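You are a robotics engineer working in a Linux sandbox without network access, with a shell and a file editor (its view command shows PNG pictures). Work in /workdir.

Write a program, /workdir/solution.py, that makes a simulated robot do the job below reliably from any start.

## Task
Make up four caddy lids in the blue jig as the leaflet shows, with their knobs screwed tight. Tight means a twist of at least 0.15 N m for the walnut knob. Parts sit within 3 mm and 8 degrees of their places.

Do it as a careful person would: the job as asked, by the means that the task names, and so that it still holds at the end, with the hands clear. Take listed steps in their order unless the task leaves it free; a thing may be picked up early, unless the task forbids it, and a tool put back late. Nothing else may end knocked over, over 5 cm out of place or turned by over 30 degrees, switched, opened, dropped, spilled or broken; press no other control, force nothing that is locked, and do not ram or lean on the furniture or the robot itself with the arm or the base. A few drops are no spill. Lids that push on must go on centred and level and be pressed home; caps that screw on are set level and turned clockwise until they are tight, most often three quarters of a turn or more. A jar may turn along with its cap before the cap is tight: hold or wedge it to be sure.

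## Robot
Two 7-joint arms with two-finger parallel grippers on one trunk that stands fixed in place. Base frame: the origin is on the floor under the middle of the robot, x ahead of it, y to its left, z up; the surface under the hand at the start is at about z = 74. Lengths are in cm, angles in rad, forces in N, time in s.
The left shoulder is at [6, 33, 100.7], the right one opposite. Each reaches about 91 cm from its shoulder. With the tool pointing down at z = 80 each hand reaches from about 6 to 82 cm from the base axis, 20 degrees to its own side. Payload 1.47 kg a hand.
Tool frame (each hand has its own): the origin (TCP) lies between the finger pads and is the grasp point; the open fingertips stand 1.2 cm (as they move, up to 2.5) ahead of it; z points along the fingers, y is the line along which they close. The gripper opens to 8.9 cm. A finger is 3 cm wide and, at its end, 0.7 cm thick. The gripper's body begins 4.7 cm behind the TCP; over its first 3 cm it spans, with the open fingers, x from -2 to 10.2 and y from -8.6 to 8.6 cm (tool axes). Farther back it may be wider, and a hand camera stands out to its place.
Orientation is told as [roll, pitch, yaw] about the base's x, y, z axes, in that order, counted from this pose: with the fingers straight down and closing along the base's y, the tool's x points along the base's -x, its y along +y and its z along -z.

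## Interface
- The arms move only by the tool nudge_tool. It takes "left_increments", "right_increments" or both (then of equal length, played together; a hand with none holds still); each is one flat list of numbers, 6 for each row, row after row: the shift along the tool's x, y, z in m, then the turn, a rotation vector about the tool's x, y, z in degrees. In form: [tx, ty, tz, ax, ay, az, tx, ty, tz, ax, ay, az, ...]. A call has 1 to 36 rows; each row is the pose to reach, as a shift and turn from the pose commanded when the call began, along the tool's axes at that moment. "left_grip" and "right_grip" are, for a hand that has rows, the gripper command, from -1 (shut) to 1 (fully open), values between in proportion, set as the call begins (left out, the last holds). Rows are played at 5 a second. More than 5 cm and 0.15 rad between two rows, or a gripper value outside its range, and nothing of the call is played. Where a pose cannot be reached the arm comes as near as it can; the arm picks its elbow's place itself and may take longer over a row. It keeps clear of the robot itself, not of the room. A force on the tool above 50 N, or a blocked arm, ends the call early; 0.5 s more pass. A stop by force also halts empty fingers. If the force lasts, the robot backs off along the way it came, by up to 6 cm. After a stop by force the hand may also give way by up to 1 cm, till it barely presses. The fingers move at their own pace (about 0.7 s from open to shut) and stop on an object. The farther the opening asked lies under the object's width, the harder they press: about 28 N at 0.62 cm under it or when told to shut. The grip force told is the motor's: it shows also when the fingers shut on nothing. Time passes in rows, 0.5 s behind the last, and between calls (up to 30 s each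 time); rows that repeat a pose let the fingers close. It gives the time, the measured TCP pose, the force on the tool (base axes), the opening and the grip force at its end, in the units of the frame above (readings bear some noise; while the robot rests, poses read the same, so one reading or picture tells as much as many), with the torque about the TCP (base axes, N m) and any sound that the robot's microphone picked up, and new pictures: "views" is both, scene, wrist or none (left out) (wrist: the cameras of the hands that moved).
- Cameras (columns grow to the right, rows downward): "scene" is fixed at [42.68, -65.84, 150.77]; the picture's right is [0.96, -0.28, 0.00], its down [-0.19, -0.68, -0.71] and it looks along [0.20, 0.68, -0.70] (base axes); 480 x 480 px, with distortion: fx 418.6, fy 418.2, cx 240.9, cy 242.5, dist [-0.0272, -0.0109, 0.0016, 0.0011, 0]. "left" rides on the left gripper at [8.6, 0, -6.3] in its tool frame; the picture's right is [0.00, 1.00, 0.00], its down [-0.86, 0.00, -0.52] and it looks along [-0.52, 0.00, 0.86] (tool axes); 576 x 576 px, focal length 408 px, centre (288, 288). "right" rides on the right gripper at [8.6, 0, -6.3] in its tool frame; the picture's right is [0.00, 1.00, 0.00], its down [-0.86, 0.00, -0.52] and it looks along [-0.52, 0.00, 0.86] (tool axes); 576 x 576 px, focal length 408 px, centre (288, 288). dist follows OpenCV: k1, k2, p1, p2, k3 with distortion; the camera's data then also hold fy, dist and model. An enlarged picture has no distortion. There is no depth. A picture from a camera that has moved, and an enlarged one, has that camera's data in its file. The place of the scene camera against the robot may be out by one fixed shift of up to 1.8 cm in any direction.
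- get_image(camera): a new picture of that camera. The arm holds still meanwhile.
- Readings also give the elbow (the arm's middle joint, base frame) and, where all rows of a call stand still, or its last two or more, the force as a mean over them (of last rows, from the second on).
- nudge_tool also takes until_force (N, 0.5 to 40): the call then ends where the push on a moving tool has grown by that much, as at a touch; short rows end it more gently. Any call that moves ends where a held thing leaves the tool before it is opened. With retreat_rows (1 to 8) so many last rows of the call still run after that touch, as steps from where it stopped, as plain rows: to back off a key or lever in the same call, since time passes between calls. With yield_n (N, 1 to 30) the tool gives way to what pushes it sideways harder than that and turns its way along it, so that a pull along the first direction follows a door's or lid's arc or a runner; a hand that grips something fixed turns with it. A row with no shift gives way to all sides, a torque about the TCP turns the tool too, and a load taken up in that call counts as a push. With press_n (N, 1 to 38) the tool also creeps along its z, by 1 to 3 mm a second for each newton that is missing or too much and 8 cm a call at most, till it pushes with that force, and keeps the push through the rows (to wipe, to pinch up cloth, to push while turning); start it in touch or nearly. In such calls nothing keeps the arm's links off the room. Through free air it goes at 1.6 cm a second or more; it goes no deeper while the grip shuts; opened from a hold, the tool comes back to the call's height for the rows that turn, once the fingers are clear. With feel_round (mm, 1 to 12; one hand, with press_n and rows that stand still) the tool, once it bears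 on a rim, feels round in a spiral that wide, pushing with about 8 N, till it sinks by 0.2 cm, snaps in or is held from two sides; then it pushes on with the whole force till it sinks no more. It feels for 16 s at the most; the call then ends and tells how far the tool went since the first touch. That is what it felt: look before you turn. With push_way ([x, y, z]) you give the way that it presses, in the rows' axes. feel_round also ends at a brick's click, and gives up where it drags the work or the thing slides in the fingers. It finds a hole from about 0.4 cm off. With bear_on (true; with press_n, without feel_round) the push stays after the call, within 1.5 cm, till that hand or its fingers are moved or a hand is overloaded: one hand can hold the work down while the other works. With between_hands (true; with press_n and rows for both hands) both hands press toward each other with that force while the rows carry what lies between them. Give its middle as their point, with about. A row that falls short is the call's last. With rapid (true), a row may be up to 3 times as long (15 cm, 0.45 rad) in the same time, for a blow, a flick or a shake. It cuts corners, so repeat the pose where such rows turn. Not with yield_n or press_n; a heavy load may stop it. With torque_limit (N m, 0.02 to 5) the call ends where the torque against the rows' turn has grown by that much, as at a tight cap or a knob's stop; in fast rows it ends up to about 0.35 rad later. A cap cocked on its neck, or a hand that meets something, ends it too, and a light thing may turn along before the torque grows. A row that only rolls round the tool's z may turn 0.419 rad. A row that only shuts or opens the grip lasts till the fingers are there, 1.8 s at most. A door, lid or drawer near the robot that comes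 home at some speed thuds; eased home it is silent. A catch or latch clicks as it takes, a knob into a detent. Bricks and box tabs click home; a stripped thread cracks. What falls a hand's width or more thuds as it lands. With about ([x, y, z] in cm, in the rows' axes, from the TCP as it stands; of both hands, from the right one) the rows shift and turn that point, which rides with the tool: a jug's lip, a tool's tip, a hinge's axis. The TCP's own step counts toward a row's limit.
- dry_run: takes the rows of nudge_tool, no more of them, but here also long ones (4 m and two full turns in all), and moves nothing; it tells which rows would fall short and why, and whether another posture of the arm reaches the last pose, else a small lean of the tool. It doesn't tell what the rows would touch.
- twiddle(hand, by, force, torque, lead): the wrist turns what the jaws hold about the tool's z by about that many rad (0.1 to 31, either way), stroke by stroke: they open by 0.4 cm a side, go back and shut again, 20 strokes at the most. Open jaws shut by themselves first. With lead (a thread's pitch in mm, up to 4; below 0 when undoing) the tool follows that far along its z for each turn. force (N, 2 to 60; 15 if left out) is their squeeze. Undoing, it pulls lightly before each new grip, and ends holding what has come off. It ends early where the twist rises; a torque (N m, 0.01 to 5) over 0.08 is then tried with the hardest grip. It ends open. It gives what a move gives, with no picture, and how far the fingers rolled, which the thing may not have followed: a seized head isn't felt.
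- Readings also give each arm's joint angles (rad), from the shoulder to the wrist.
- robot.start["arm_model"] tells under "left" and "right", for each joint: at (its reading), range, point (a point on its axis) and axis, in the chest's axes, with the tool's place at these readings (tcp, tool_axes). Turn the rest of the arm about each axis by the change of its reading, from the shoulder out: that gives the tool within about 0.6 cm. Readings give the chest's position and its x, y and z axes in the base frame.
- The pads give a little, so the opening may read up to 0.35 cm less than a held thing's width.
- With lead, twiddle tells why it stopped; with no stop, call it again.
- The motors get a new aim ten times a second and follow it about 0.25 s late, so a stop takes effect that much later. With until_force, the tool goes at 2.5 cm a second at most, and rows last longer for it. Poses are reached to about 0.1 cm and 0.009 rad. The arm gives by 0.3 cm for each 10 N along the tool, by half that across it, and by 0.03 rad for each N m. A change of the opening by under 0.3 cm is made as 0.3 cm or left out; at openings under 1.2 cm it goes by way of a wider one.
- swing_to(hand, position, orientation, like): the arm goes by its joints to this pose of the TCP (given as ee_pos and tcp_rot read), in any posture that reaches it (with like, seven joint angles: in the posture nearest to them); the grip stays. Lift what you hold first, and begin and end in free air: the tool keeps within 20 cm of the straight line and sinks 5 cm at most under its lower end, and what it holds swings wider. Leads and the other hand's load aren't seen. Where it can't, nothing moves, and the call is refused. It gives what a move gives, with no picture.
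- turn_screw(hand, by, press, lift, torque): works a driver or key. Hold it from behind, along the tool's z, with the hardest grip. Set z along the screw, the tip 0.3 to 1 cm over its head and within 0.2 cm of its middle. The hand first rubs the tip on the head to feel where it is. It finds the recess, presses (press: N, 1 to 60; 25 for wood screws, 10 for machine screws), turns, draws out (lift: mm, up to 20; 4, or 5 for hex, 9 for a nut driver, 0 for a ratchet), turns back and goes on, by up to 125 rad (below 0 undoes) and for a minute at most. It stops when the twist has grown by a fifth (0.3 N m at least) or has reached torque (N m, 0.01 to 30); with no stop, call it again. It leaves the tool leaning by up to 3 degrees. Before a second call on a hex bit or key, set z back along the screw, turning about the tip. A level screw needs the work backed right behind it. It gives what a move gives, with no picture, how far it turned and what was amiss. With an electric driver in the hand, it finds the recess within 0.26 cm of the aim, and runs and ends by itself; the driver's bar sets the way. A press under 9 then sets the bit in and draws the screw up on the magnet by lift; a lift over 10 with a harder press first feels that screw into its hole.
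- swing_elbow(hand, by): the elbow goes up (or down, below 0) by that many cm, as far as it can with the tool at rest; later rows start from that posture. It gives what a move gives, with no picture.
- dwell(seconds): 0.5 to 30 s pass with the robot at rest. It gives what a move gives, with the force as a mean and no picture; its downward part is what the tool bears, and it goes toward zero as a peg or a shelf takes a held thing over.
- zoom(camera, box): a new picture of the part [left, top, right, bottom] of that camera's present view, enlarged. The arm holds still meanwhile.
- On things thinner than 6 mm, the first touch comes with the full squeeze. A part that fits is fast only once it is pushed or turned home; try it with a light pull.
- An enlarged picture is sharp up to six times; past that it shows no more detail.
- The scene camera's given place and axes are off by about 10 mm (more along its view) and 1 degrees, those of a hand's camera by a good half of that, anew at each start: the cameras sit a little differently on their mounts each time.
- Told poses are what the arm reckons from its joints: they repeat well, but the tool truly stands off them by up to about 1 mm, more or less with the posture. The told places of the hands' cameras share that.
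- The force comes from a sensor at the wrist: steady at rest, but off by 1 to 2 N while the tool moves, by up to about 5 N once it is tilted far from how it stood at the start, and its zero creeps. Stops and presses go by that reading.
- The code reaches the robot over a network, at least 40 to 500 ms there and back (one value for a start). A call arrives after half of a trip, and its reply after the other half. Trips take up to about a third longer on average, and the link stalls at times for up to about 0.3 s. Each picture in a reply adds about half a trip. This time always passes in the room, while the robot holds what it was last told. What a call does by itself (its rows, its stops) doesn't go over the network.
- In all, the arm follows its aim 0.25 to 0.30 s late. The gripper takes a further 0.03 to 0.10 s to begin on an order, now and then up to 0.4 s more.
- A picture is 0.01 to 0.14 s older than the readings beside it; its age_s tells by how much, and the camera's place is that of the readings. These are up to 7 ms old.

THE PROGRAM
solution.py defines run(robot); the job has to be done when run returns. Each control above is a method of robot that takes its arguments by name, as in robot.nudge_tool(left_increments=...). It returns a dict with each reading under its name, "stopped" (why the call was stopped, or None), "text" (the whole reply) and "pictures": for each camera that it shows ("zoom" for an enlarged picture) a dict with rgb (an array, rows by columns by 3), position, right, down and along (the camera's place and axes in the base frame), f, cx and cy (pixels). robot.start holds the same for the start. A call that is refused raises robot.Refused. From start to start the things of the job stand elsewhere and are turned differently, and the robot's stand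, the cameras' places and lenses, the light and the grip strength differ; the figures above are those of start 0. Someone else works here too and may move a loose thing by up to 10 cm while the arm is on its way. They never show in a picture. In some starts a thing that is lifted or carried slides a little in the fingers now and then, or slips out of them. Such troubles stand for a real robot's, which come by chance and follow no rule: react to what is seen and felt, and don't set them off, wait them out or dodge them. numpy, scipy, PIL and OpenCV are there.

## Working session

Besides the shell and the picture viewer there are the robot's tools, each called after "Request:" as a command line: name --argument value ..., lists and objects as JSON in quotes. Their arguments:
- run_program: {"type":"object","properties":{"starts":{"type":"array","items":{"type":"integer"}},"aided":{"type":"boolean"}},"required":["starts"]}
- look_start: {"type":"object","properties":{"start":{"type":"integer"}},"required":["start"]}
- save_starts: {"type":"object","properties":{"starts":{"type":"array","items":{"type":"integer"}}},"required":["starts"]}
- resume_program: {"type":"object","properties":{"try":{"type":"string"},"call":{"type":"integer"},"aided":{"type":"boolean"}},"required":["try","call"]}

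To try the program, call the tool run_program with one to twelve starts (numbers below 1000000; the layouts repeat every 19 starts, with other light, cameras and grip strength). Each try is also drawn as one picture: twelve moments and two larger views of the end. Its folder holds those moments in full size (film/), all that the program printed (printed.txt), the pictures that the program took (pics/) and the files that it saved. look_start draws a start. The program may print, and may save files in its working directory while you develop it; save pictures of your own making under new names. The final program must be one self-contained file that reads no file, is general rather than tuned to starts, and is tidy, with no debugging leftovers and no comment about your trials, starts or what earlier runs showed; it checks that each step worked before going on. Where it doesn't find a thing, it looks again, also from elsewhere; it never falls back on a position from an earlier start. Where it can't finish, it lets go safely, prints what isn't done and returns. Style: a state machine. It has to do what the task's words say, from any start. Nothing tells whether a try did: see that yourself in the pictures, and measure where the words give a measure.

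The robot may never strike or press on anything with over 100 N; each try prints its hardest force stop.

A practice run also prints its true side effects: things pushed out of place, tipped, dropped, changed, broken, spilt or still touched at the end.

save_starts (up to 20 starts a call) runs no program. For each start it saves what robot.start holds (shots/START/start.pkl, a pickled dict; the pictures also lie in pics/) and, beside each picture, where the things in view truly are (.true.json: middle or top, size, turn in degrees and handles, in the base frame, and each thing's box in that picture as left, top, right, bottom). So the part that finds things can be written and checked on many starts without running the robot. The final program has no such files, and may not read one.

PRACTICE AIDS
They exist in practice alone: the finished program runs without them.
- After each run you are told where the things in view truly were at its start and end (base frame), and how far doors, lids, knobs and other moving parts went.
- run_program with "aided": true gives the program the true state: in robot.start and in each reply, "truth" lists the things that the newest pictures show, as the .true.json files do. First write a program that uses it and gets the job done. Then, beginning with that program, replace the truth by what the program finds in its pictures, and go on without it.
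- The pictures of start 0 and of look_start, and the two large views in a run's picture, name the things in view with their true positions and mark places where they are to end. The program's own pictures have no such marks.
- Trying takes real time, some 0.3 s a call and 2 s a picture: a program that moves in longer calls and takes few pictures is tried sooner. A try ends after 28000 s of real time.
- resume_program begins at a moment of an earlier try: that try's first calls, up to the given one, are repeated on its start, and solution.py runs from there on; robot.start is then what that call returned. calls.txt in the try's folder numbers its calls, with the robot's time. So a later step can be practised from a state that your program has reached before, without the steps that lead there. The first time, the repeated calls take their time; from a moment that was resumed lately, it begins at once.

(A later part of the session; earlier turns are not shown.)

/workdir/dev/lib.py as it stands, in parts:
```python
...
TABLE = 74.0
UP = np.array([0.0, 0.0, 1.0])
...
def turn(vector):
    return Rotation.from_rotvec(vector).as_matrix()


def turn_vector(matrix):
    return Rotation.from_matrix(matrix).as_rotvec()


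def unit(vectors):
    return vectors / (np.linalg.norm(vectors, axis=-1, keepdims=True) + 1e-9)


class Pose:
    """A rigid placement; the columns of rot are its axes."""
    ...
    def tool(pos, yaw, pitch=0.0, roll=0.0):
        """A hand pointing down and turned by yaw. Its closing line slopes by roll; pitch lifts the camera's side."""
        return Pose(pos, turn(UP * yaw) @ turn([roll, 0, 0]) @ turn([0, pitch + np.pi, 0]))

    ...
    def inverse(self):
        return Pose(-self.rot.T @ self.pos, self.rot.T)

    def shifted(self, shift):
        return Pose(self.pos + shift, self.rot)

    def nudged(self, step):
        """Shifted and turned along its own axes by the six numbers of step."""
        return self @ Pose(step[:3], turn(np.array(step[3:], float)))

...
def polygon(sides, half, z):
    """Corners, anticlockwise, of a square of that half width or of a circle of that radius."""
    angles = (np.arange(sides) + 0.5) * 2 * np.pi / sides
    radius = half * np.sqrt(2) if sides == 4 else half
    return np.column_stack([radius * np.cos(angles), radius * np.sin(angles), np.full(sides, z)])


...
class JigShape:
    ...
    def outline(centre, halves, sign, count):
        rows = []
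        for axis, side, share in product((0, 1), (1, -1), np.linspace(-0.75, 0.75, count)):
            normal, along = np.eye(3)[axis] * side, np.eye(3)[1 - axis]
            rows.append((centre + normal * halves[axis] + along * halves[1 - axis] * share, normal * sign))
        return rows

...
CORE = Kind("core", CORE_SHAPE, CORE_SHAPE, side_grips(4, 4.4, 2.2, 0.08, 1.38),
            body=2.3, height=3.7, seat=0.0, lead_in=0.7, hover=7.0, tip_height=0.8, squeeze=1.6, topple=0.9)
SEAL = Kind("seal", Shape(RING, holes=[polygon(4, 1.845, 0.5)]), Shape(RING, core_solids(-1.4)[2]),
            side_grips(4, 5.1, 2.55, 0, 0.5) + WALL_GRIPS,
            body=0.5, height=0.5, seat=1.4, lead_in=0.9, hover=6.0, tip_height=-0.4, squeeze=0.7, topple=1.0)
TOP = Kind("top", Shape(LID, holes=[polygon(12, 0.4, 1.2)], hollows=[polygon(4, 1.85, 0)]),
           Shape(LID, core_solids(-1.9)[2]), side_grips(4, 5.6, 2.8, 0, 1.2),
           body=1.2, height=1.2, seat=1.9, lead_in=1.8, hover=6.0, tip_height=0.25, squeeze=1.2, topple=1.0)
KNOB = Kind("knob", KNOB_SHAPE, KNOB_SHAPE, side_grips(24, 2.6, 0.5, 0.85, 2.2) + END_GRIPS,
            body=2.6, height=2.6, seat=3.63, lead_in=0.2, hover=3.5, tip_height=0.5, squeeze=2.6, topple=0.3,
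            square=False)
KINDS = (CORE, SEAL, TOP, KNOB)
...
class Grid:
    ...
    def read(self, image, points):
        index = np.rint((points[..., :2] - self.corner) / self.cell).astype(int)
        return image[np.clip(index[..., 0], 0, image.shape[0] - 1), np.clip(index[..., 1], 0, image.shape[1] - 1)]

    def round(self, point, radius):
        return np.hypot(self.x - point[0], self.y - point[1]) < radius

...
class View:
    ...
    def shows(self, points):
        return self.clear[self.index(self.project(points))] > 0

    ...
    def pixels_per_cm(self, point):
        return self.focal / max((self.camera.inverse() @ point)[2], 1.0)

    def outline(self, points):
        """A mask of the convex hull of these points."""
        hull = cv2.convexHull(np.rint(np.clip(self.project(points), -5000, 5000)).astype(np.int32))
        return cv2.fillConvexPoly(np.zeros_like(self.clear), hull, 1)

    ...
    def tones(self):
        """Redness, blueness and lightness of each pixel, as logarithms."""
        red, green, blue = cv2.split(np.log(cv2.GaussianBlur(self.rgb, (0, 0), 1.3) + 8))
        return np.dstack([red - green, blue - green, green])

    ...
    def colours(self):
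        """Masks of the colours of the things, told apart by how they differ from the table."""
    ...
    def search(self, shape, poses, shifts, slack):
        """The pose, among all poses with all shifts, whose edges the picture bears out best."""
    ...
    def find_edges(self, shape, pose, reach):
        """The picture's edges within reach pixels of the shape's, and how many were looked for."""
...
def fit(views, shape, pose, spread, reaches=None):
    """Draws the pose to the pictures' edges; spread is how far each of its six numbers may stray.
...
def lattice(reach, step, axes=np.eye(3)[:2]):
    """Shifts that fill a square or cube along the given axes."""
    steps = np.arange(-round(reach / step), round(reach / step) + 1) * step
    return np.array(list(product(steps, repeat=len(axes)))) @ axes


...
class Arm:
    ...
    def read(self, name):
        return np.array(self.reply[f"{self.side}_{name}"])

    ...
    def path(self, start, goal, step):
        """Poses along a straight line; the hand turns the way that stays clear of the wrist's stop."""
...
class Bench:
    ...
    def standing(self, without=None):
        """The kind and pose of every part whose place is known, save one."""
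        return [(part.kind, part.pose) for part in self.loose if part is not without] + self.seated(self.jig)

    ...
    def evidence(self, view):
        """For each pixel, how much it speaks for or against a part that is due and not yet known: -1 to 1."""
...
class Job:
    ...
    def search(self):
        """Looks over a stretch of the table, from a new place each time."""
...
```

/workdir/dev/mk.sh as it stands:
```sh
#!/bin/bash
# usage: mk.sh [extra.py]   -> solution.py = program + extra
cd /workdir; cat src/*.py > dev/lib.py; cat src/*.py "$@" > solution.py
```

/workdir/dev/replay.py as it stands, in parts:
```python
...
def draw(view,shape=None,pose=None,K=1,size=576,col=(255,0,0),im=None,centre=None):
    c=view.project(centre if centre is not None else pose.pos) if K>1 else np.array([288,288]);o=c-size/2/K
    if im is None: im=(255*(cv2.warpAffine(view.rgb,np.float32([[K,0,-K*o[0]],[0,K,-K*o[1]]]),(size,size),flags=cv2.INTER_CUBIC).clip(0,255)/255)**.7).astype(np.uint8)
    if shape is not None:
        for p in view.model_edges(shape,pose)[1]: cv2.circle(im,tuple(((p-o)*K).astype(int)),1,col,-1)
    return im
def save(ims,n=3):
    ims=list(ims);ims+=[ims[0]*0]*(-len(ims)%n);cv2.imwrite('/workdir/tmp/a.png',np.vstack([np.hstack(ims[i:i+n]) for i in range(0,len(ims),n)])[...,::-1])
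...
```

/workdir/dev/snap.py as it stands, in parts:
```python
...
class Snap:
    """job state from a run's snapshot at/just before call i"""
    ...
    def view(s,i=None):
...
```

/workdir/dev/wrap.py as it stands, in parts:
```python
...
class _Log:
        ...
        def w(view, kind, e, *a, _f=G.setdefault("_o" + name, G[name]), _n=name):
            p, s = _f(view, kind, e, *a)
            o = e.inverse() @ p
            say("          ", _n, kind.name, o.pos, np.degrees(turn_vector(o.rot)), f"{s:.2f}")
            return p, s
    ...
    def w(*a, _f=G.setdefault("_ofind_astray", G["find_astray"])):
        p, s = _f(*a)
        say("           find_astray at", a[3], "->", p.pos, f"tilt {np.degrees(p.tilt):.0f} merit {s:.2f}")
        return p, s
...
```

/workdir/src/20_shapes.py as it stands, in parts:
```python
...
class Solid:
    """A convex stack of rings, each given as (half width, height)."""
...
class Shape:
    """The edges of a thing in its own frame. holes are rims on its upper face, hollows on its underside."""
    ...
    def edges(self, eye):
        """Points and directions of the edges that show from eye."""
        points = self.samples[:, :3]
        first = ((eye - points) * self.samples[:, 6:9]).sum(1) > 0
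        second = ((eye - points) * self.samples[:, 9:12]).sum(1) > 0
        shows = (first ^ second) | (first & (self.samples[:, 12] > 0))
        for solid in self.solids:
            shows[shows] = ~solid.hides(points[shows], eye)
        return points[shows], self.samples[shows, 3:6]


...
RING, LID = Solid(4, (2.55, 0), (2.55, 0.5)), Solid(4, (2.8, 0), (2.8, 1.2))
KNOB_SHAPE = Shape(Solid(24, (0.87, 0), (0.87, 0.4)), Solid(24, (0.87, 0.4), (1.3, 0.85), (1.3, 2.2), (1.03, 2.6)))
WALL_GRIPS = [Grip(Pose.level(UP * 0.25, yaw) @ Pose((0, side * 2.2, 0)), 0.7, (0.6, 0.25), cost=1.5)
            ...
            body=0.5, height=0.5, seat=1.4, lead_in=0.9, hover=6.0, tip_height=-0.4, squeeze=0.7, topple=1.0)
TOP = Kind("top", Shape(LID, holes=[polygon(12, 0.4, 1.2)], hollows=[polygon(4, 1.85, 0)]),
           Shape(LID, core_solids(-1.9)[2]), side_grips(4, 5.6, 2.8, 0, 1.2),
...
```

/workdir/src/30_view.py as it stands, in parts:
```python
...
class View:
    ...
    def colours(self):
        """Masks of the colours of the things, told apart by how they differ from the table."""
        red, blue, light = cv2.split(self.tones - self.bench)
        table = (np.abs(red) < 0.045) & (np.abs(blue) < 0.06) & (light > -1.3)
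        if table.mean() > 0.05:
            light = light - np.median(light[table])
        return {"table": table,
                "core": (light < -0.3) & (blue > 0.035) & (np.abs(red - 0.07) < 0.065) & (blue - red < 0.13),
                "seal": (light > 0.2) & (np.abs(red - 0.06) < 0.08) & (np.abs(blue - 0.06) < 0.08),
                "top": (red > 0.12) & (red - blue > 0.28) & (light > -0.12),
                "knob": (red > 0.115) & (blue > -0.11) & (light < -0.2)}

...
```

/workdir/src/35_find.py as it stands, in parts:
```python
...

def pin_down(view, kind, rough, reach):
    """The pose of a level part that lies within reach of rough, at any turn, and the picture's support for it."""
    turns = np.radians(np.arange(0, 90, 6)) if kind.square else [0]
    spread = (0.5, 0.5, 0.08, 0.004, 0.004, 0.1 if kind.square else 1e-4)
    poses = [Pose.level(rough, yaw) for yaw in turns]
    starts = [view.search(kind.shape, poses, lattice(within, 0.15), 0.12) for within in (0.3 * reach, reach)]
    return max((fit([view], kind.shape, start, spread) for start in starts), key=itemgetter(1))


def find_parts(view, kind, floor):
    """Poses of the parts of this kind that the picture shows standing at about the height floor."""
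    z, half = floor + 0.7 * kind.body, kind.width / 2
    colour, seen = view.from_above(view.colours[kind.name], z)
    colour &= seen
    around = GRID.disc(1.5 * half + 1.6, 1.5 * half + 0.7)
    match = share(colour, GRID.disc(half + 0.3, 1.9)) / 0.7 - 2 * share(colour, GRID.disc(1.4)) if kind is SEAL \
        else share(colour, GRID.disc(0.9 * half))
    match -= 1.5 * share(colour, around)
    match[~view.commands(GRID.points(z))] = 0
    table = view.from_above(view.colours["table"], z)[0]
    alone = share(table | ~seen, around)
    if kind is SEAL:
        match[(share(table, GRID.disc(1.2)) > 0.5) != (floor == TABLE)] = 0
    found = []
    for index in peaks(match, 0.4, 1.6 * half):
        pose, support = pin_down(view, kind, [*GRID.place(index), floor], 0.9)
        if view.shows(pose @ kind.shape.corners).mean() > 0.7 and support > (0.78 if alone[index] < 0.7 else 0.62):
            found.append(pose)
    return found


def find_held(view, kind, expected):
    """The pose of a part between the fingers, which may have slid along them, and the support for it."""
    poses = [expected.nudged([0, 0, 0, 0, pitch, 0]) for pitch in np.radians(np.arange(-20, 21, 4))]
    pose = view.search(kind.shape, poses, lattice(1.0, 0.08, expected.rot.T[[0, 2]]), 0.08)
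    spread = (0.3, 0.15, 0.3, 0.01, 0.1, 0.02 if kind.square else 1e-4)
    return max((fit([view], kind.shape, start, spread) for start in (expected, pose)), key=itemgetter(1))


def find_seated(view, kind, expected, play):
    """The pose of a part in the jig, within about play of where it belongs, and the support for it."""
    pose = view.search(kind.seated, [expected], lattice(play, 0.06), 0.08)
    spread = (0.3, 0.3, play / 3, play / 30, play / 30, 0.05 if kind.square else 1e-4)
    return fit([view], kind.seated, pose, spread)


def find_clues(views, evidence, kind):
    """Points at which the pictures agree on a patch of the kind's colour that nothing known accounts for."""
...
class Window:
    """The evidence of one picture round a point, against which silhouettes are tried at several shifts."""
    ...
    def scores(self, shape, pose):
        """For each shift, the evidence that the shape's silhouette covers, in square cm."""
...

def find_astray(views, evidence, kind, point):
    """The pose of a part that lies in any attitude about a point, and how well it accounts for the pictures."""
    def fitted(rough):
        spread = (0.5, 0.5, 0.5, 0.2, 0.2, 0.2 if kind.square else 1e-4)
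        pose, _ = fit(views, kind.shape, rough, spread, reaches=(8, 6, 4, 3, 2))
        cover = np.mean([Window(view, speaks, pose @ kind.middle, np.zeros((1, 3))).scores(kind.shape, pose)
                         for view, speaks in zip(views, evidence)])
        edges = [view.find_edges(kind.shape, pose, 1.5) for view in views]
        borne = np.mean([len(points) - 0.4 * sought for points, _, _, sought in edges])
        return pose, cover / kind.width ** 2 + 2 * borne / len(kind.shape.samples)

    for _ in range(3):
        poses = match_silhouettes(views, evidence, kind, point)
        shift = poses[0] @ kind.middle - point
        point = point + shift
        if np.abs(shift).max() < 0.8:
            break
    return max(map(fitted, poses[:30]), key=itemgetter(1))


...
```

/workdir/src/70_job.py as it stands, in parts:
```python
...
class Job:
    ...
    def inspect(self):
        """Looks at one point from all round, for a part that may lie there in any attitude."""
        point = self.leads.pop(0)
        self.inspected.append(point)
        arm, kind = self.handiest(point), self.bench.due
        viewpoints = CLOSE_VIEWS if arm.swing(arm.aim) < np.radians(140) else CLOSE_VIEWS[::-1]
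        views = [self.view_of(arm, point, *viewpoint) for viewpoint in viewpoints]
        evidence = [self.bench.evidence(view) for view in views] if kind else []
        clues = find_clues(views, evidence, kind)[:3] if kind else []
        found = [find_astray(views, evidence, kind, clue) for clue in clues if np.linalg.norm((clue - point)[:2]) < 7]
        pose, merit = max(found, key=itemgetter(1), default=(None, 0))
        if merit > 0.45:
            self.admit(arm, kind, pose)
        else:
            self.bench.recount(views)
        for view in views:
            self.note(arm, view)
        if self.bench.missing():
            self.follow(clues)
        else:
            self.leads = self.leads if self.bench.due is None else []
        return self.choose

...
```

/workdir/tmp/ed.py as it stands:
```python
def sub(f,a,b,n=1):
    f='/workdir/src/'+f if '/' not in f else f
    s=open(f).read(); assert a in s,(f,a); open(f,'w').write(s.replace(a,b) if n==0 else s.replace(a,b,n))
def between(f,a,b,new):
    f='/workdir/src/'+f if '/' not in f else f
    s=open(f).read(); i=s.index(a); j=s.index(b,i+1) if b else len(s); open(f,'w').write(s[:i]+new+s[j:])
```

View /workdir/tmp/a.png

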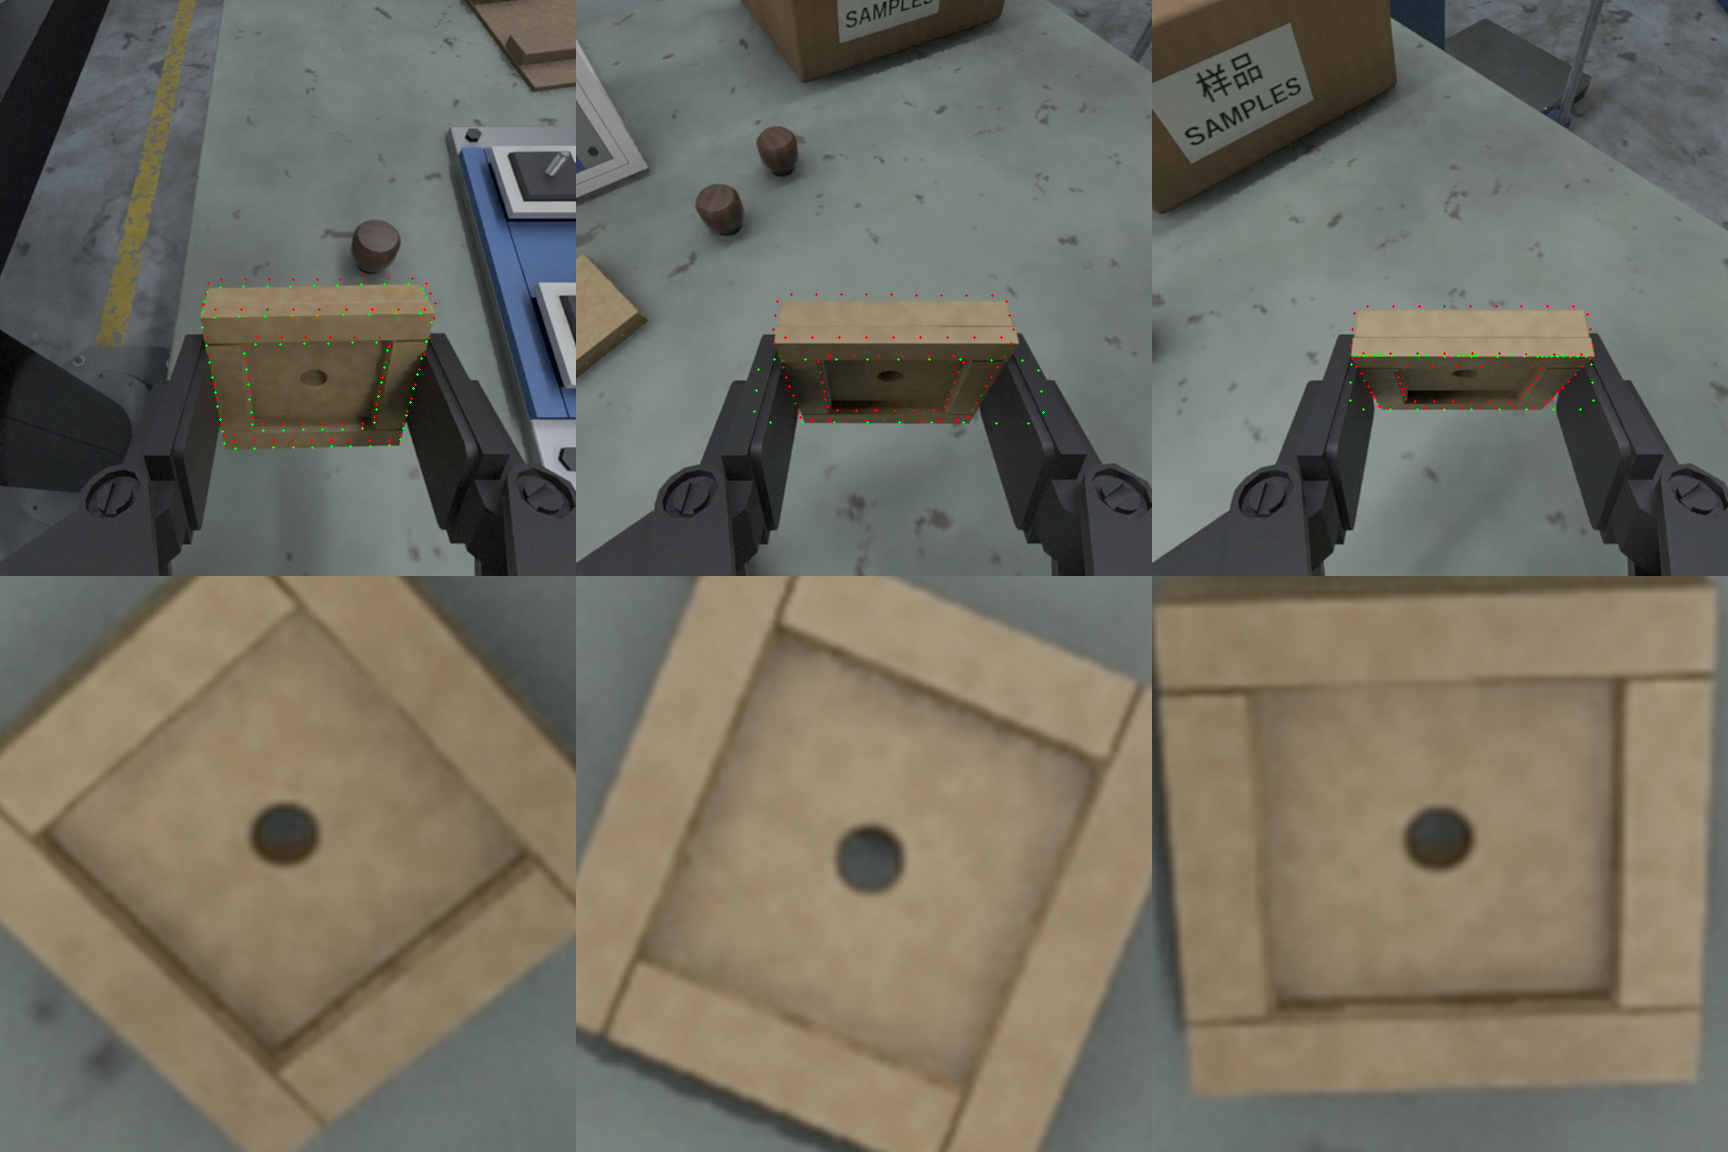

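```bash
cd /workdir && cat > dev/t.py <<'EOF'
from snap import *
ims=[]
def show(v,kind,c,K):
    a=draw(v,K=K,centre=c,size=300)
    rgb=v.rgb;v.rgb=np.dstack([v.colours[kind.name]*255,v.colours['table']*120,v.clear*0]).astype(np.float32)
    b=draw(v,K=K,centre=c,size=300);v.rgb=rgb
    return np.vstack([a,b])
for run,i,kind,c,K in (('012_start23',336,KNOB,(69.7,-13,75.3),3),('012_start23',404,KNOB,(54,30,75),1.5),('012_start6',301,KNOB,(56.4,-13.4,75.3),3),('012_start7',92,CORE,(65.1,13.6,77),1.7),('012_start9',357,KNOB,(30,-2.1,75.3),3)):
    s=Snap(run,i,'inspect');vs=[s.view() for _ in range(4)]
    ims+=[show(v,kind,np.array(c),K) for v in vs[::2]]
save(ims,5)
EOF
python dev/t.py
```

```text
(no output)
```

View /workdir/tmp/a.png

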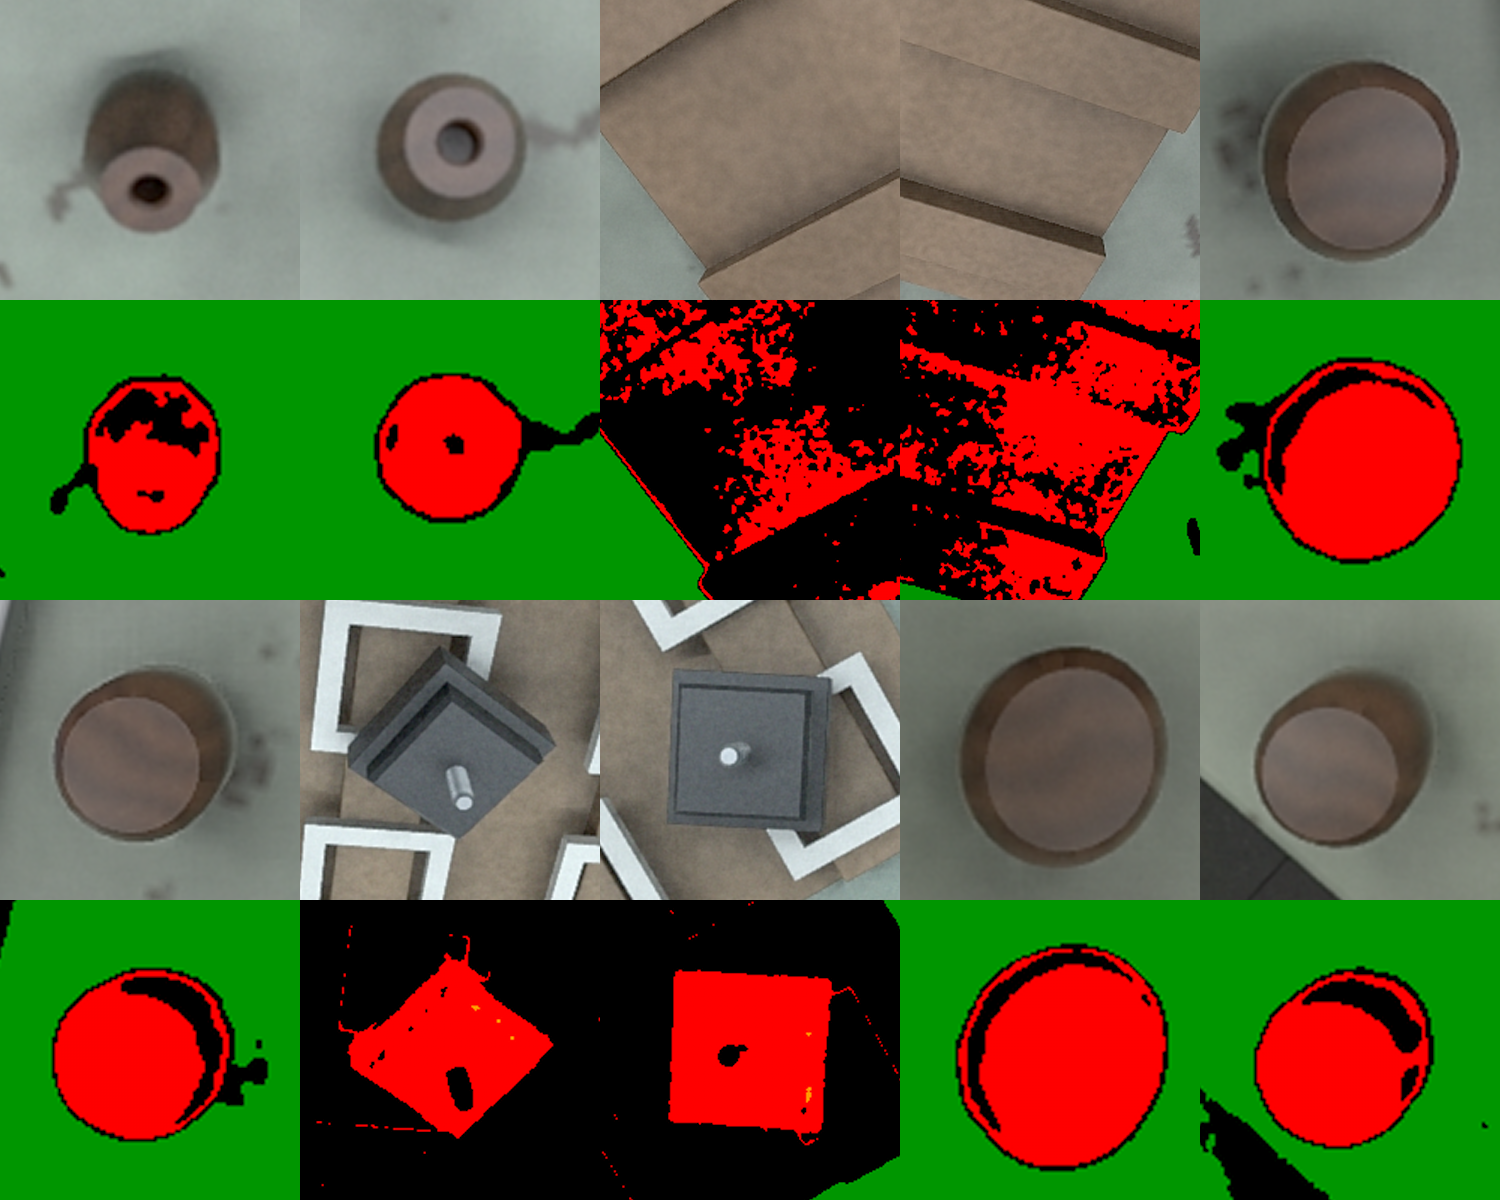

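```bash
cd /workdir && cat > dev/t.py <<'EOF'
from snap import *
import glob,os
D={k:[] for k in ('core','seal','top','knob','board')}
rng=np.random.default_rng(0)
for run in sorted(os.path.basename(p) for p in glob.glob('/workdir/runs/01[12]_*')):
    s=Snap(run,60);keys=list(s.snaps)
    for key in [k for k in keys if k[1]=='choose'][::2]:
        s=Snap(run,key[0],'choose')
        try: v=s.view()
        except IndexError: continue
        red,blue,light=cv2.split(v.tones-v.bench);t=v.colours['table']
        if t.mean()>.05: light=light-np.median(light[t])
        T=np.dstack([red,blue,light])
        used=np.zeros_like(v.clear)
        for kind,pose in s.bench.standing(): used|=v.outline(pose@(kind.shape.corners*1.2))
        for p in s.bench.loose:
            if p.astray or v.pixels_per_cm(p.pose.pos)<14 or not v.shows(p.pose@p.kind.shape.corners).all(): continue
            q,sup=fit([v],p.kind.shape,p.pose,(.3,.3,.1,.004,.004,.05))
            if sup<.65: continue
            m=v.outline(q@p.kind.shape.solids[-1 if p.kind is KNOB else 0].rings.reshape(-1,3))
            if p.kind is SEAL: m[v.outline(q@polygon(4,1.9,.5))>0]=0
            m=cv2.erode(m,np.ones((5,5),np.uint8))
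            x=T[(m&v.clear)>0];D[p.kind.name].append(x[rng.integers(len(x),size=300)])
        m=np.zeros_like(v.clear)
        for r in s.bench.rails: m|=v.outline(r@np.array(list(product((-3.5,3.5),(-4,4),(-1.1,)))))
        x=T[(m&v.clear&(1-used))>0]
        if len(x)>2000: D['board'].append(x[rng.integers(len(x),size=300)])
D={k:np.concatenate(v) for k,v in D.items()};pickle.dump(D,open('/workdir/tmp/tones.pkl','wb'))
ims=[]
for a,b,ra,rb in ((0,1,(-.1,.5),(-.45,.25)),(2,1,(-2,1),(-.45,.25)),(2,0,(-2,1),(-.1,.5))):
    im=np.zeros((500,500,3),np.float32)
    for k,c in zip(D,((0,0,1),(.6,.6,.6),(1,1,0),(1,0,0),(0,1,0))):
        H=np.histogram2d(D[k][:,b],D[k][:,a],500,[rb,ra])[0];im+=np.clip(H*20000/len(D[k]),0,1)[...,None]*np.array(c)*255
    im=im.clip(0,255).astype(np.uint8)
    for t in np.arange(-2,1,.1 if a==0 else .5): cv2.putText(im,f'|{t:.1f}',(int((t-ra[0])/(ra[1]-ra[0])*500),495),0,.4,(255,255,255))
    for t in np.arange(-2,1,.1): cv2.putText(im,f'_{t:.1f}',(0,int((t-rb[0])/(rb[1]-rb[0])*500)),0,.4,(255,255,255))
    ims.append(im)
save(ims);print({k:len(v)//300 for k,v in D.items()})
EOF
OMP_NUM_THREADS=1 python dev/t.py
```

```text
{'core': 26, 'seal': 34, 'top': 21, 'knob': 41, 'board': 51}
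```

View /workdir/tmp/a.png

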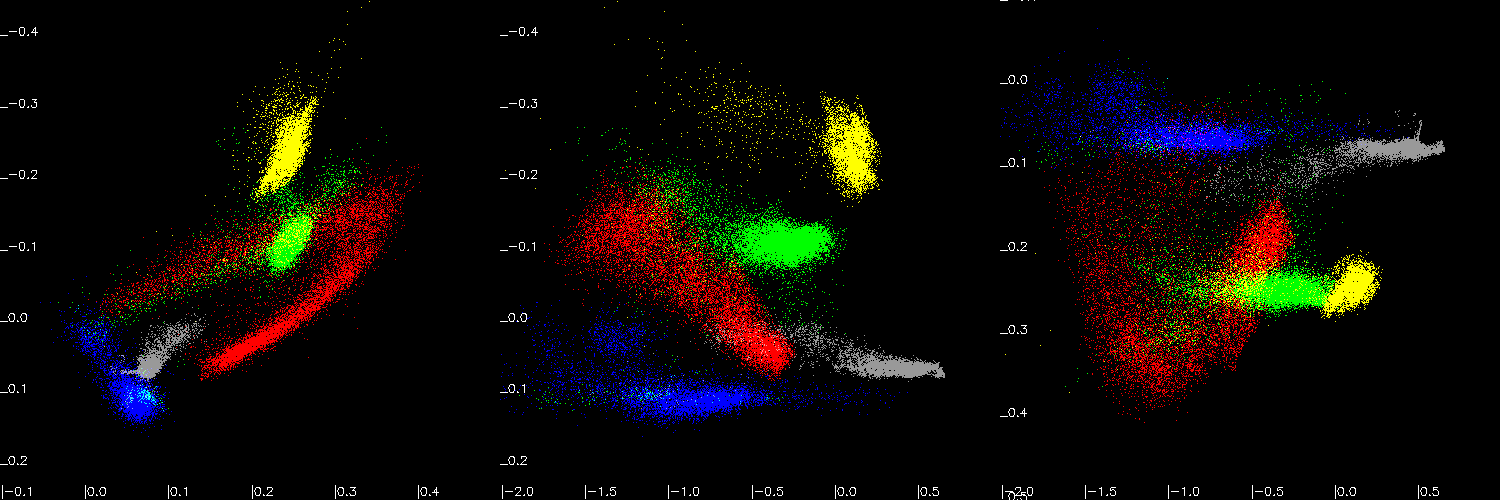

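```bash
cd /workdir && cp -r src tmp/src_v2 && PYTHONPATH=tmp:$PYTHONPATH python - <<'EOF'
from ed import *
f='30_view.py'
sub(f,'''(red > 0.12) & (red - blue > 0.28) & (light > -0.12),''','''(red > 0.12) & (blue < 0.1 * np.minimum(light, 0) - 0.16) & (red + blue < 0.08),''')
sub(f,'''(red > 0.115) & (blue > -0.11) & (light < -0.2)}''','''(red > 0.11) & (blue > 0.19 * light + 0.04) & (light < -0.2)}''')
f='20_shapes.py'
sub(f,'''        first = ((eye - points) * self.samples[:, 6:9]).sum(1) > 0
        second = ((eye - points) * self.samples[:, 9:12]).sum(1) > 0
        shows = (first ^ second) | (first & (self.samples[:, 12] > 0))
''','''        first, second = ((unit(eye - points) * self.samples[:, k:k + 3]).sum(1) for k in (6, 9))
        shows = (first * second < 0) | ((np.minimum(first, second) > 0.1) & (self.samples[:, 12] > 0))
''')
sub(f,'''KNOB_SHAPE = Shape(Solid(24, (0.87, 0), (0.87, 0.4)), Solid(24, (0.87, 0.4), (1.3, 0.85), (1.3, 2.2), (1.03, 2.6)))''',
'''KNOB_SHAPE = Shape(Solid(24, (0.87, 0), (0.87, 0.4)), Solid(24, (0.87, 0.4), (1.3, 0.85), (1.3, 2.2), (1.03, 2.6)),
                   hollows=[polygon(12, 0.34, 0)])''')
sub(f,'hollows=[polygon(4, 1.85, 0)]','hollows=[polygon(4, 1.9, 0)]')
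EOF
dev/mk.sh dev/wrap.py; cat > dev/t.py <<'EOF'
from snap import *
ims=[]
for run,i,kind,pose in (('012_start23',336,KNOB,Pose((69.71,-12.96,76.6),turn([np.pi,0,0]))),('012_start6',301,KNOB,Pose((56.43,-13.36,74)))):
    s=Snap(run,i,'inspect');vs=[s.view() for _ in range(4)]
    p,sup=fit(vs,kind.shape,pose,(.5,.5,.5,.2,.2,1e-4),reaches=(8,6,4,3,2));print(p.pos,np.degrees(p.tilt),sup)
    ims+=[draw(v,kind.shape,p,K=5,size=380,centre=p@kind.middle) for v in vs]
save(ims,4)
EOF
OMP_NUM_THREADS=1 python dev/t.py
```

```text
[ 69.72 -12.98  76.66] 179.24833976278447 0.8173913043478261
[ 56.42 -13.36  73.98] 2.236641519098896 0.7787610619469026
```

View /workdir/tmp/a.png

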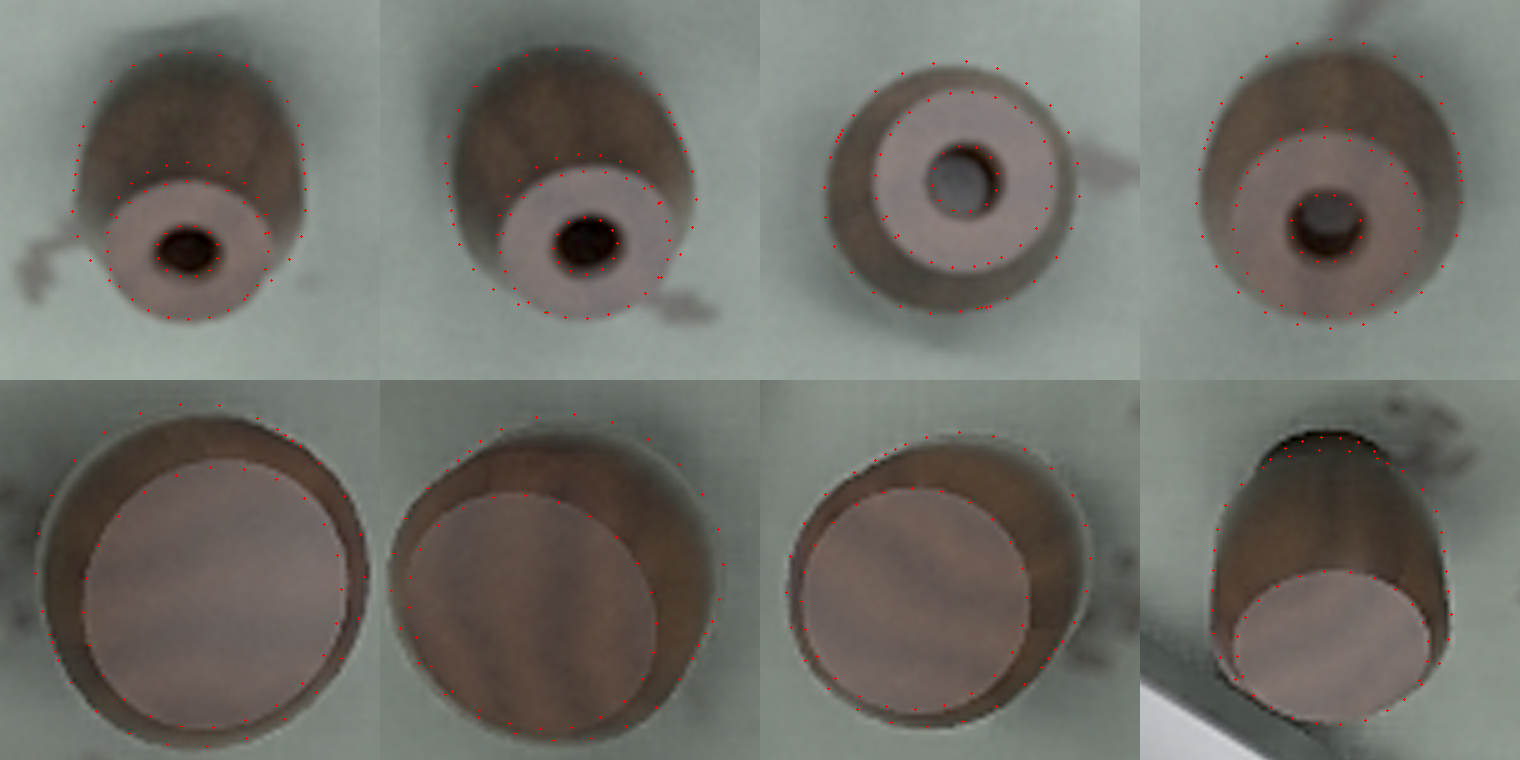

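```bash
cd /workdir && PYTHONPATH=tmp:$PYTHONPATH python - <<'EOF'
from ed import *
f='35_find.py'
sub(f,'''def pin_down(view''','''def borne_out(views, shape, pose):
    """How well a pose accounts for the pictures: its edge points that show in them, less a toll for each sought."""
    edges = [view.find_edges(shape, pose, 1.5) for view in views]
    return np.mean([len(points) - 0.4 * sought for points, _, _, sought in edges])


def is_upturned(view, kind, pose):
    """Whether what passes for an upright part at this pose is rather one that lies upside down."""
    upturned = pose @ Pose(UP * kind.body, turn([np.pi, 0, 0]))
    upturned, _ = fit([view], kind.shape, upturned, (0.3, 0.3, 0.08, 0.004, 0.004, 0.05 if kind.square else 1e-4))
    return borne_out([view], kind.shape, upturned) > borne_out([view], kind.shape, pose) + 2


def pin_down(view''')
sub(f,'''        if view.shows(pose @ kind.shape.corners).mean() > 0.7 and support > (0.78 if alone[index] < 0.7 else 0.62):
''','''        if (view.shows(pose @ kind.shape.corners).mean() > 0.7 and support > (0.78 if alone[index] < 0.7 else 0.62)
                and not (kind in (TOP, KNOB) and is_upturned(view, kind, pose))):
''')
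between(f,'''    poses = [expected.nudged([0, 0, 0, 0, pitch, 0])''','''def find_seated''','''    shifts = lattice(1.0, 0.08, expected.rot.T[[0, 2]])
    starts = [view.search(kind.shape, [expected.nudged([0, 0, 0, 0, pitch, 0])], shifts, 0.08)
              for pitch in np.radians(np.arange(-20, 21, 4))]
    spread = (0.3, 0.15, 0.3, 0.01, 0.1, 0.02 if kind.square else 1e-4)

    def merit(found):
        slide = expected.inverse() @ found[0]
        return borne_out([view], kind.shape, found[0]) - 5 * np.linalg.norm(slide.pos) - 20 * slide.tilt

    return max((fit([view], kind.shape, start, spread) for start in [expected] + starts), key=merit)


''')
between(f,'''def find_astray''','''    for _ in range(3):
        poses = match''','''def find_astray(views, evidence, kind, point):
    """The pose of a part that lies in any attitude about a point, or None."""
    def fitted(rough):
        spread = (0.5, 0.5, 0.5, 0.2, 0.2, 0.2 if kind.square else 1e-4)
        pose, support = fit(views, kind.shape, rough, spread, reaches=(8, 6, 4, 3, 2))
        cover = np.mean([Window(view, speaks, pose @ kind.middle, np.zeros((1, 3))).scores(kind.shape, pose)
                         for view, speaks in zip(views, evidence)]) / kind.width ** 2
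        return pose, cover + borne_out(views, kind.shape, pose) / 60, cover, support

''')
sub(f,'''    return max(map(fitted, poses[:30]), key=itemgetter(1))''','''    return sorted(map(fitted, poses[:30]), key=itemgetter(1))[::-1]''')
EOF
dev/mk.sh; cat > dev/t_ast.py <<'EOF'
from snap import *
import glob,os
runs=[os.path.basename(p) for a in sys.argv[1:] for p in sorted(glob.glob('/workdir/runs/'+a))]
for run in runs:
    keys=[k for k in Snap(run,60).snaps if k[1]=='inspect']
    if run=='012_start8': keys=keys[:3]
    for key in keys:
        s=Snap(run,key[0],'inspect');b=s.bench;kind=b.due
        if kind is None: continue
        point=s.job.leads[0]
        try: vs=[s.view() for _ in range(4)]
        except IndexError: continue
        ev=[b.evidence(v) for v in vs];cl=find_clues(vs,ev,kind)[:3]
        print(run,key[0],kind.name,point,'clues',[c.round(1).tolist() for c in cl])
        for c in cl:
            if np.linalg.norm((c-point)[:2])<7:
                r=find_astray(vs,ev,kind,c);p,m,cv,sup=r[0]
                o=next((x for x in r if x[0].rot[:,2]@p.rot[:,2]<.95),r[-1])
                print(f'     {p.pos} tilt {np.degrees(p.tilt):.0f} merit {m:.2f} cover {cv:.2f} sup {sup:.2f} low {(p@kind.shape.corners)[:,2].min():.2f} | next tilt {np.degrees(o[0].tilt):.0f} merit {o[1]:.2f}')
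EOF
OMP_NUM_THREADS=1 python dev/t_ast.py '011_*' '012_*' 2>&1 | cut -c1-170 | head -70
```

```text
011_start0 415 knob [ 64.2 -13.   75.5] clues [[64.2, -13.0, 75.5]]
     [ 64.19 -13.14  74.17] tilt 4 merit 1.05 cover 0.57 sup 0.71 low 74.11 | next tilt 167 merit 0.74
011_start5 444 knob [ 64.2 -25.6  75.5] clues [[64.2, -25.6, 75.5]]
     [ 64.31 -25.58  74.05] tilt 1 merit 1.00 cover 0.50 sup 0.77 low 74.03 | next tilt 167 merit 0.65
012_start23 223 top [ 64.05 -16.09  75.5 ] clues [[64.2, -16.0, 74.5]]
     [ 64.06 -15.99  73.97] tilt 0 merit 1.43 cover 0.86 sup 0.92 low 73.94 | next tilt 180 merit 1.15
012_start23 336 knob [ 66.83 -11.31  75.5 ] clues [[69.9, -13.0, 74.5], [68.4, -11.5, 78.5]]
     [ 69.72 -12.97  76.66] tilt 179 merit 1.24 cover 0.47 sup 0.80 low 74.05 | next tilt 8 merit 0.92
     [ 69.72 -12.97  76.66] tilt 179 merit 1.24 cover 0.47 sup 0.80 low 74.05 | next tilt 8 merit 0.92
012_start23 354 knob [ 69.73 -12.87  75.5 ] clues [[69.9, -13.0, 75.5]]
     [ 69.75 -12.99  76.68] tilt 180 merit 1.26 cover 0.47 sup 0.77 low 74.07 | next tilt 9 merit 0.85
012_start23 372 knob [ 69.66 -12.99  75.5 ] clues [[69.9, -13.0, 75.5]]
     [ 69.74 -12.99  76.7 ] tilt 179 merit 1.17 cover 0.48 sup 0.76 low 74.08 | next tilt 8 merit 0.87
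012_start23 390 knob [54.6  8.9 75.3] clues []
012_start23 404 knob [56.4 24.5 74.5] clues []
012_start23 426 knob [53.95 29.42 75.5 ] clues []
012_start23 438 knob [52.5 24.2 75.5] clues []
012_start23 450 knob [63.  27.2 74.5] clues []
012_start23 462 knob [60.6 37.4 74.5] clues []
012_start23 474 knob [62.7 37.1 74.5] clues []
012_start3 212 top [ 44.63 -21.26  75.5 ] clues [[46.8, -29.2, 74.5], [45.0, -25.3, 79.5]]
     [ 46.72 -29.15  73.93] tilt 0 merit 1.51 cover 0.89 sup 0.77 low 73.90 | next tilt 180 merit 1.23
012_start6 97 core [53.12  5.78 75.5 ] clues [[54.0, 5.6, 76.5]]
     [54.11  5.43 75.58] tilt 0 merit 1.61 cover 0.52 sup 0.90 low 75.65 | next tilt 27 merit 0.76
012_start6 126 core [47.98 19.48 75.5 ] clues [[48.0, 19.4, 74.5]]
     [47.92 19.41 74.07] tilt 0 merit 1.87 cover 0.76 sup 0.90 low 74.13 | next tilt 20 merit 1.16
012_start6 301 knob [ 61.07 -18.29  75.5 ] clues [[56.4, -13.3, 75.5], [57.9, -14.8, 78.5]]
     [ 56.43 -13.36  73.98] tilt 2 merit 1.13 cover 0.62 sup 0.79 low 73.95 | next tilt 22 merit 0.84
     [ 56.43 -13.36  73.98] tilt 2 merit 1.13 cover 0.62 sup 0.79 low 73.95 | next tilt 22 merit 0.84
012_start7 69 core [58.27 -4.24 75.5 ] clues [[58.2, -4.0, 75.5]]
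     [58.34 -4.1  74.85] tilt 1 merit 1.57 cover 0.47 sup 0.82 low 74.89 | next tilt 35 merit 0.89
012_start7 92 core [63.99  9.77 75.5 ] clues [[65.1, 13.7, 76.5], [65.4, 17.0, 74.5]]
     [65.11 13.6  76.03] tilt 0 merit 1.91 cover 0.76 sup 0.89 low 76.09 | next tilt 23 merit 1.15
012_start7 118 core [51.59 13.95 75.5 ] clues [[51.6, 14.0, 74.5]]
     [51.64 14.01 74.04] tilt 0 merit 1.94 cover 0.77 sup 0.89 low 74.11 | next tilt 21 merit 1.22
012_start8 207 top [62.53 -5.21 75.5 ] clues [[62.4, -16.9, 74.5], [63.6, -12.7, 79.5], [59.4, -13.9, 78.5]]
012_start8 258 top [ 44.4 -16.6  75.5] clues [[44.4, -16.6, 74.5]]
     [ 44.43 -16.49  74.91] tilt 179 merit 1.62 cover 0.90 sup 0.77 low 73.62 | next tilt 1 merit 1.39
012_start8 284 top [39.01 -7.62 75.5 ] clues [[39.0, -5.5, 74.5]]
     [38.98 -5.51 74.93] tilt 178 merit 1.58 cover 0.89 sup 0.76 low 73.58 | next tilt 1 merit 1.37
012_start9 357 knob [38.54 -3.64 75.5 ] clues [[30.0, -2.2, 75.5], [32.1, -2.5, 77.5], [57.3, -5.5, 75.5]]
     [29.97 -2.1  74.05] tilt 3 merit 1.23 cover 0.70 sup 0.76 low 74.01 | next tilt 168 merit 0.91
```

```bash
cd /workdir && PYTHONPATH=tmp:$PYTHONPATH python - <<'EOF'
from ed import *
f='35_find.py'
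sub(f,'''    return sorted(map(fitted, poses[:30]), key=itemgetter(1))[::-1]''','''    pose, merit, support = max(map(fitted, poses[:30]), key=itemgetter(1))
    lowest = (pose @ kind.shape.corners)[:, 2].min()
    return pose.shifted(UP * (TABLE - lowest) * (lowest < TABLE + 0.25)), merit * (support > 0.5)''')
sub(f,'''borne_out(views, kind.shape, pose) / 60, cover, support''','''borne_out(views, kind.shape, pose) / 60, support''')
sub(f,'''about a point, or None."""''','''about a point, and how well it accounts for the pictures."""''')
sub('70_job.py','merit > 0.45','merit > 0.6')
EOF
dev/mk.sh; cat > dev/t_held2.py <<'EOF'
from snap import *
import glob,os,re
runs=[os.path.basename(p) for a in sys.argv[1:] for p in sorted(glob.glob('/workdir/runs/'+a))]
num=lambda s:np.array(s.split(),float)
ims=[];S={}
for run in runs:
    s=Snap(run,60);L=open(f'/workdir/runs/{run}/trace.txt').read().split('\n');held=None
    for n,l in enumerate(L):
        m=re.search(r'choose (\w+) \[.* pitch (-?\d+) .*pocket (\d)',l)
        if ' choose ' in l: plan=m
        m=re.search(r'take w.*held \[(.*)\]',l)
        if m and plan: held=Pose(num(m[1]),Pose.tool((0,0,0),0,np.radians(float(plan[2]))).rot.T)
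        m=re.search(r'find_held (\w+) \[(.*)\] \[(.*)\] (.*)',l)
        if m and held:
            kind=next(k for k in KINDS if k.name==m[1])
            i=int(next(re.search(r'#(\d+)',x)[1] for x in L[n:] if '#' in x))
            v=s.view(i);e=s.arm.pose@held;p,sup=find_held(v,kind,e);o=e.inverse()@p;held=None
            S.setdefault(kind.name,[]).append(sup)
            if np.abs(o.pos-num(m[2])).max()>.12 or sup<.7 or np.linalg.norm(o.pos)>.4 or o.tilt>.04:
                print(run,i,kind.name,'old',num(m[2]),num(m[3])[1],m[4],'new',o.pos,np.degrees(turn_vector(o.rot))[1].round(1),round(sup,2))
                ims.append(draw(v,kind.shape,p,K=1.3,size=380))
print({k:np.percentile(v,[0,10,50]) for k,v in S.items()})
if ims: save(ims[:12],4)
EOF
OMP_NUM_THREADS=1 python dev/t_held2.py '011_*' '012_*' 2>&1 | cut -c1-170 | head -40
```

```text
011_start0 438 knob old [-0.06 -0.1  -0.06] -3.12 0.78 new [-0.05 -0.09 -0.09] -2.9 0.82
011_start5 77 core old [-0.04 -0.02 -0.05] 0.11 0.63 new [-0.04 -0.02 -0.05] 0.0 0.62
011_start5 159 seal old [ 0.55 -0.03 -0.52] 2.8 0.59 new [0.22 0.11 0.02] 0.2 0.91
011_start5 320 knob old [-0.23  0.03  0.03] 0.32 0.72 new [-0.25  0.04 -0.06] 10.1 0.75
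012_start2 370 knob old [-0.2  -0.06  0.2 ] -0.45 0.76 new [-0.02 -0.06  0.07] -1.6 0.71
012_start2 433 knob old [-0.02  0.03  0.23] -0.81 0.78 new [0.26 0.04 0.02] -3.5 0.94
012_start23 554 knob old [-0.17 -0.06  0.23] 0.17 0.84 new [ 0.15 -0.06  0.03] -2.2 0.76
012_start3 146 seal old [-0.04  0.08  0.14] 1.25 0.76 new [ 0.15  0.16 -0.04] -0.0 0.93
012_start3 399 knob old [-0.04  0.03  0.01] -2.63 0.89 new [-0.03  0.03  0.01] -2.7 0.91
012_start3 468 knob old [-0.15 -0.06 -0.08] -0.53 0.78 new [-0.14 -0.06 -0.18] 5.9 0.6
012_start6 120 core old [ 0.07 -0.13 -0.07] -0.29 0.89 new [ 0.1  -0.05  0.56] -0.2 0.89
012_start6 287 top old [ 0.11 -0.01  0.03] -2.43 0.72 new [ 0.1  -0.   -0.09] -0.1 1.0
012_start6 435 knob old [-0.16  0.04 -0.  ] -0.15 0.74 new [-0.17  0.05 -0.06] 8.5 0.7
012_start7 112 core old [ 0.1   0.06 -0.02] -0.49 0.78 new [0.15 0.08 0.62] -0.1 0.78
012_start7 219 seal old [ 0.07 -0.   -0.68] -3.39 0.98 new [ 0.06  0.   -0.67] -3.3 0.98
012_start9 122 seal old [0.   0.   0.16] 0.41 0.70 new [0.07 0.02 0.1 ] 0.0 0.7
012_start9 169 seal old [ 0.03 -0.02 -0.01] -0.24 0.68 new [ 0.08 -0.01 -0.04] -0.5 0.68
012_start9 246 knob old [-0.18  0.02  0.05] -0.29 0.73 new [-0.22  0.02 -0.  ] 9.5 0.67
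012_start9 301 knob old [-0.11  0.01 -0.06] -0.35 0.64 new [-0.2   0.02 -0.08] 9.5 0.63
012_start9 434 knob old [-0.02 -0.07  0.04] -0.17 0.64 new [-0.16 -0.06  0.07] 10.8 0.62
{'core': array([0.62, 0.78, 0.86]), 'seal': array([0.68, 0.82, 0.93]), 'top': array([0.76, 0.94, 0.98]), 'knob': array([0.6 , 0.68, 0.81])}
```

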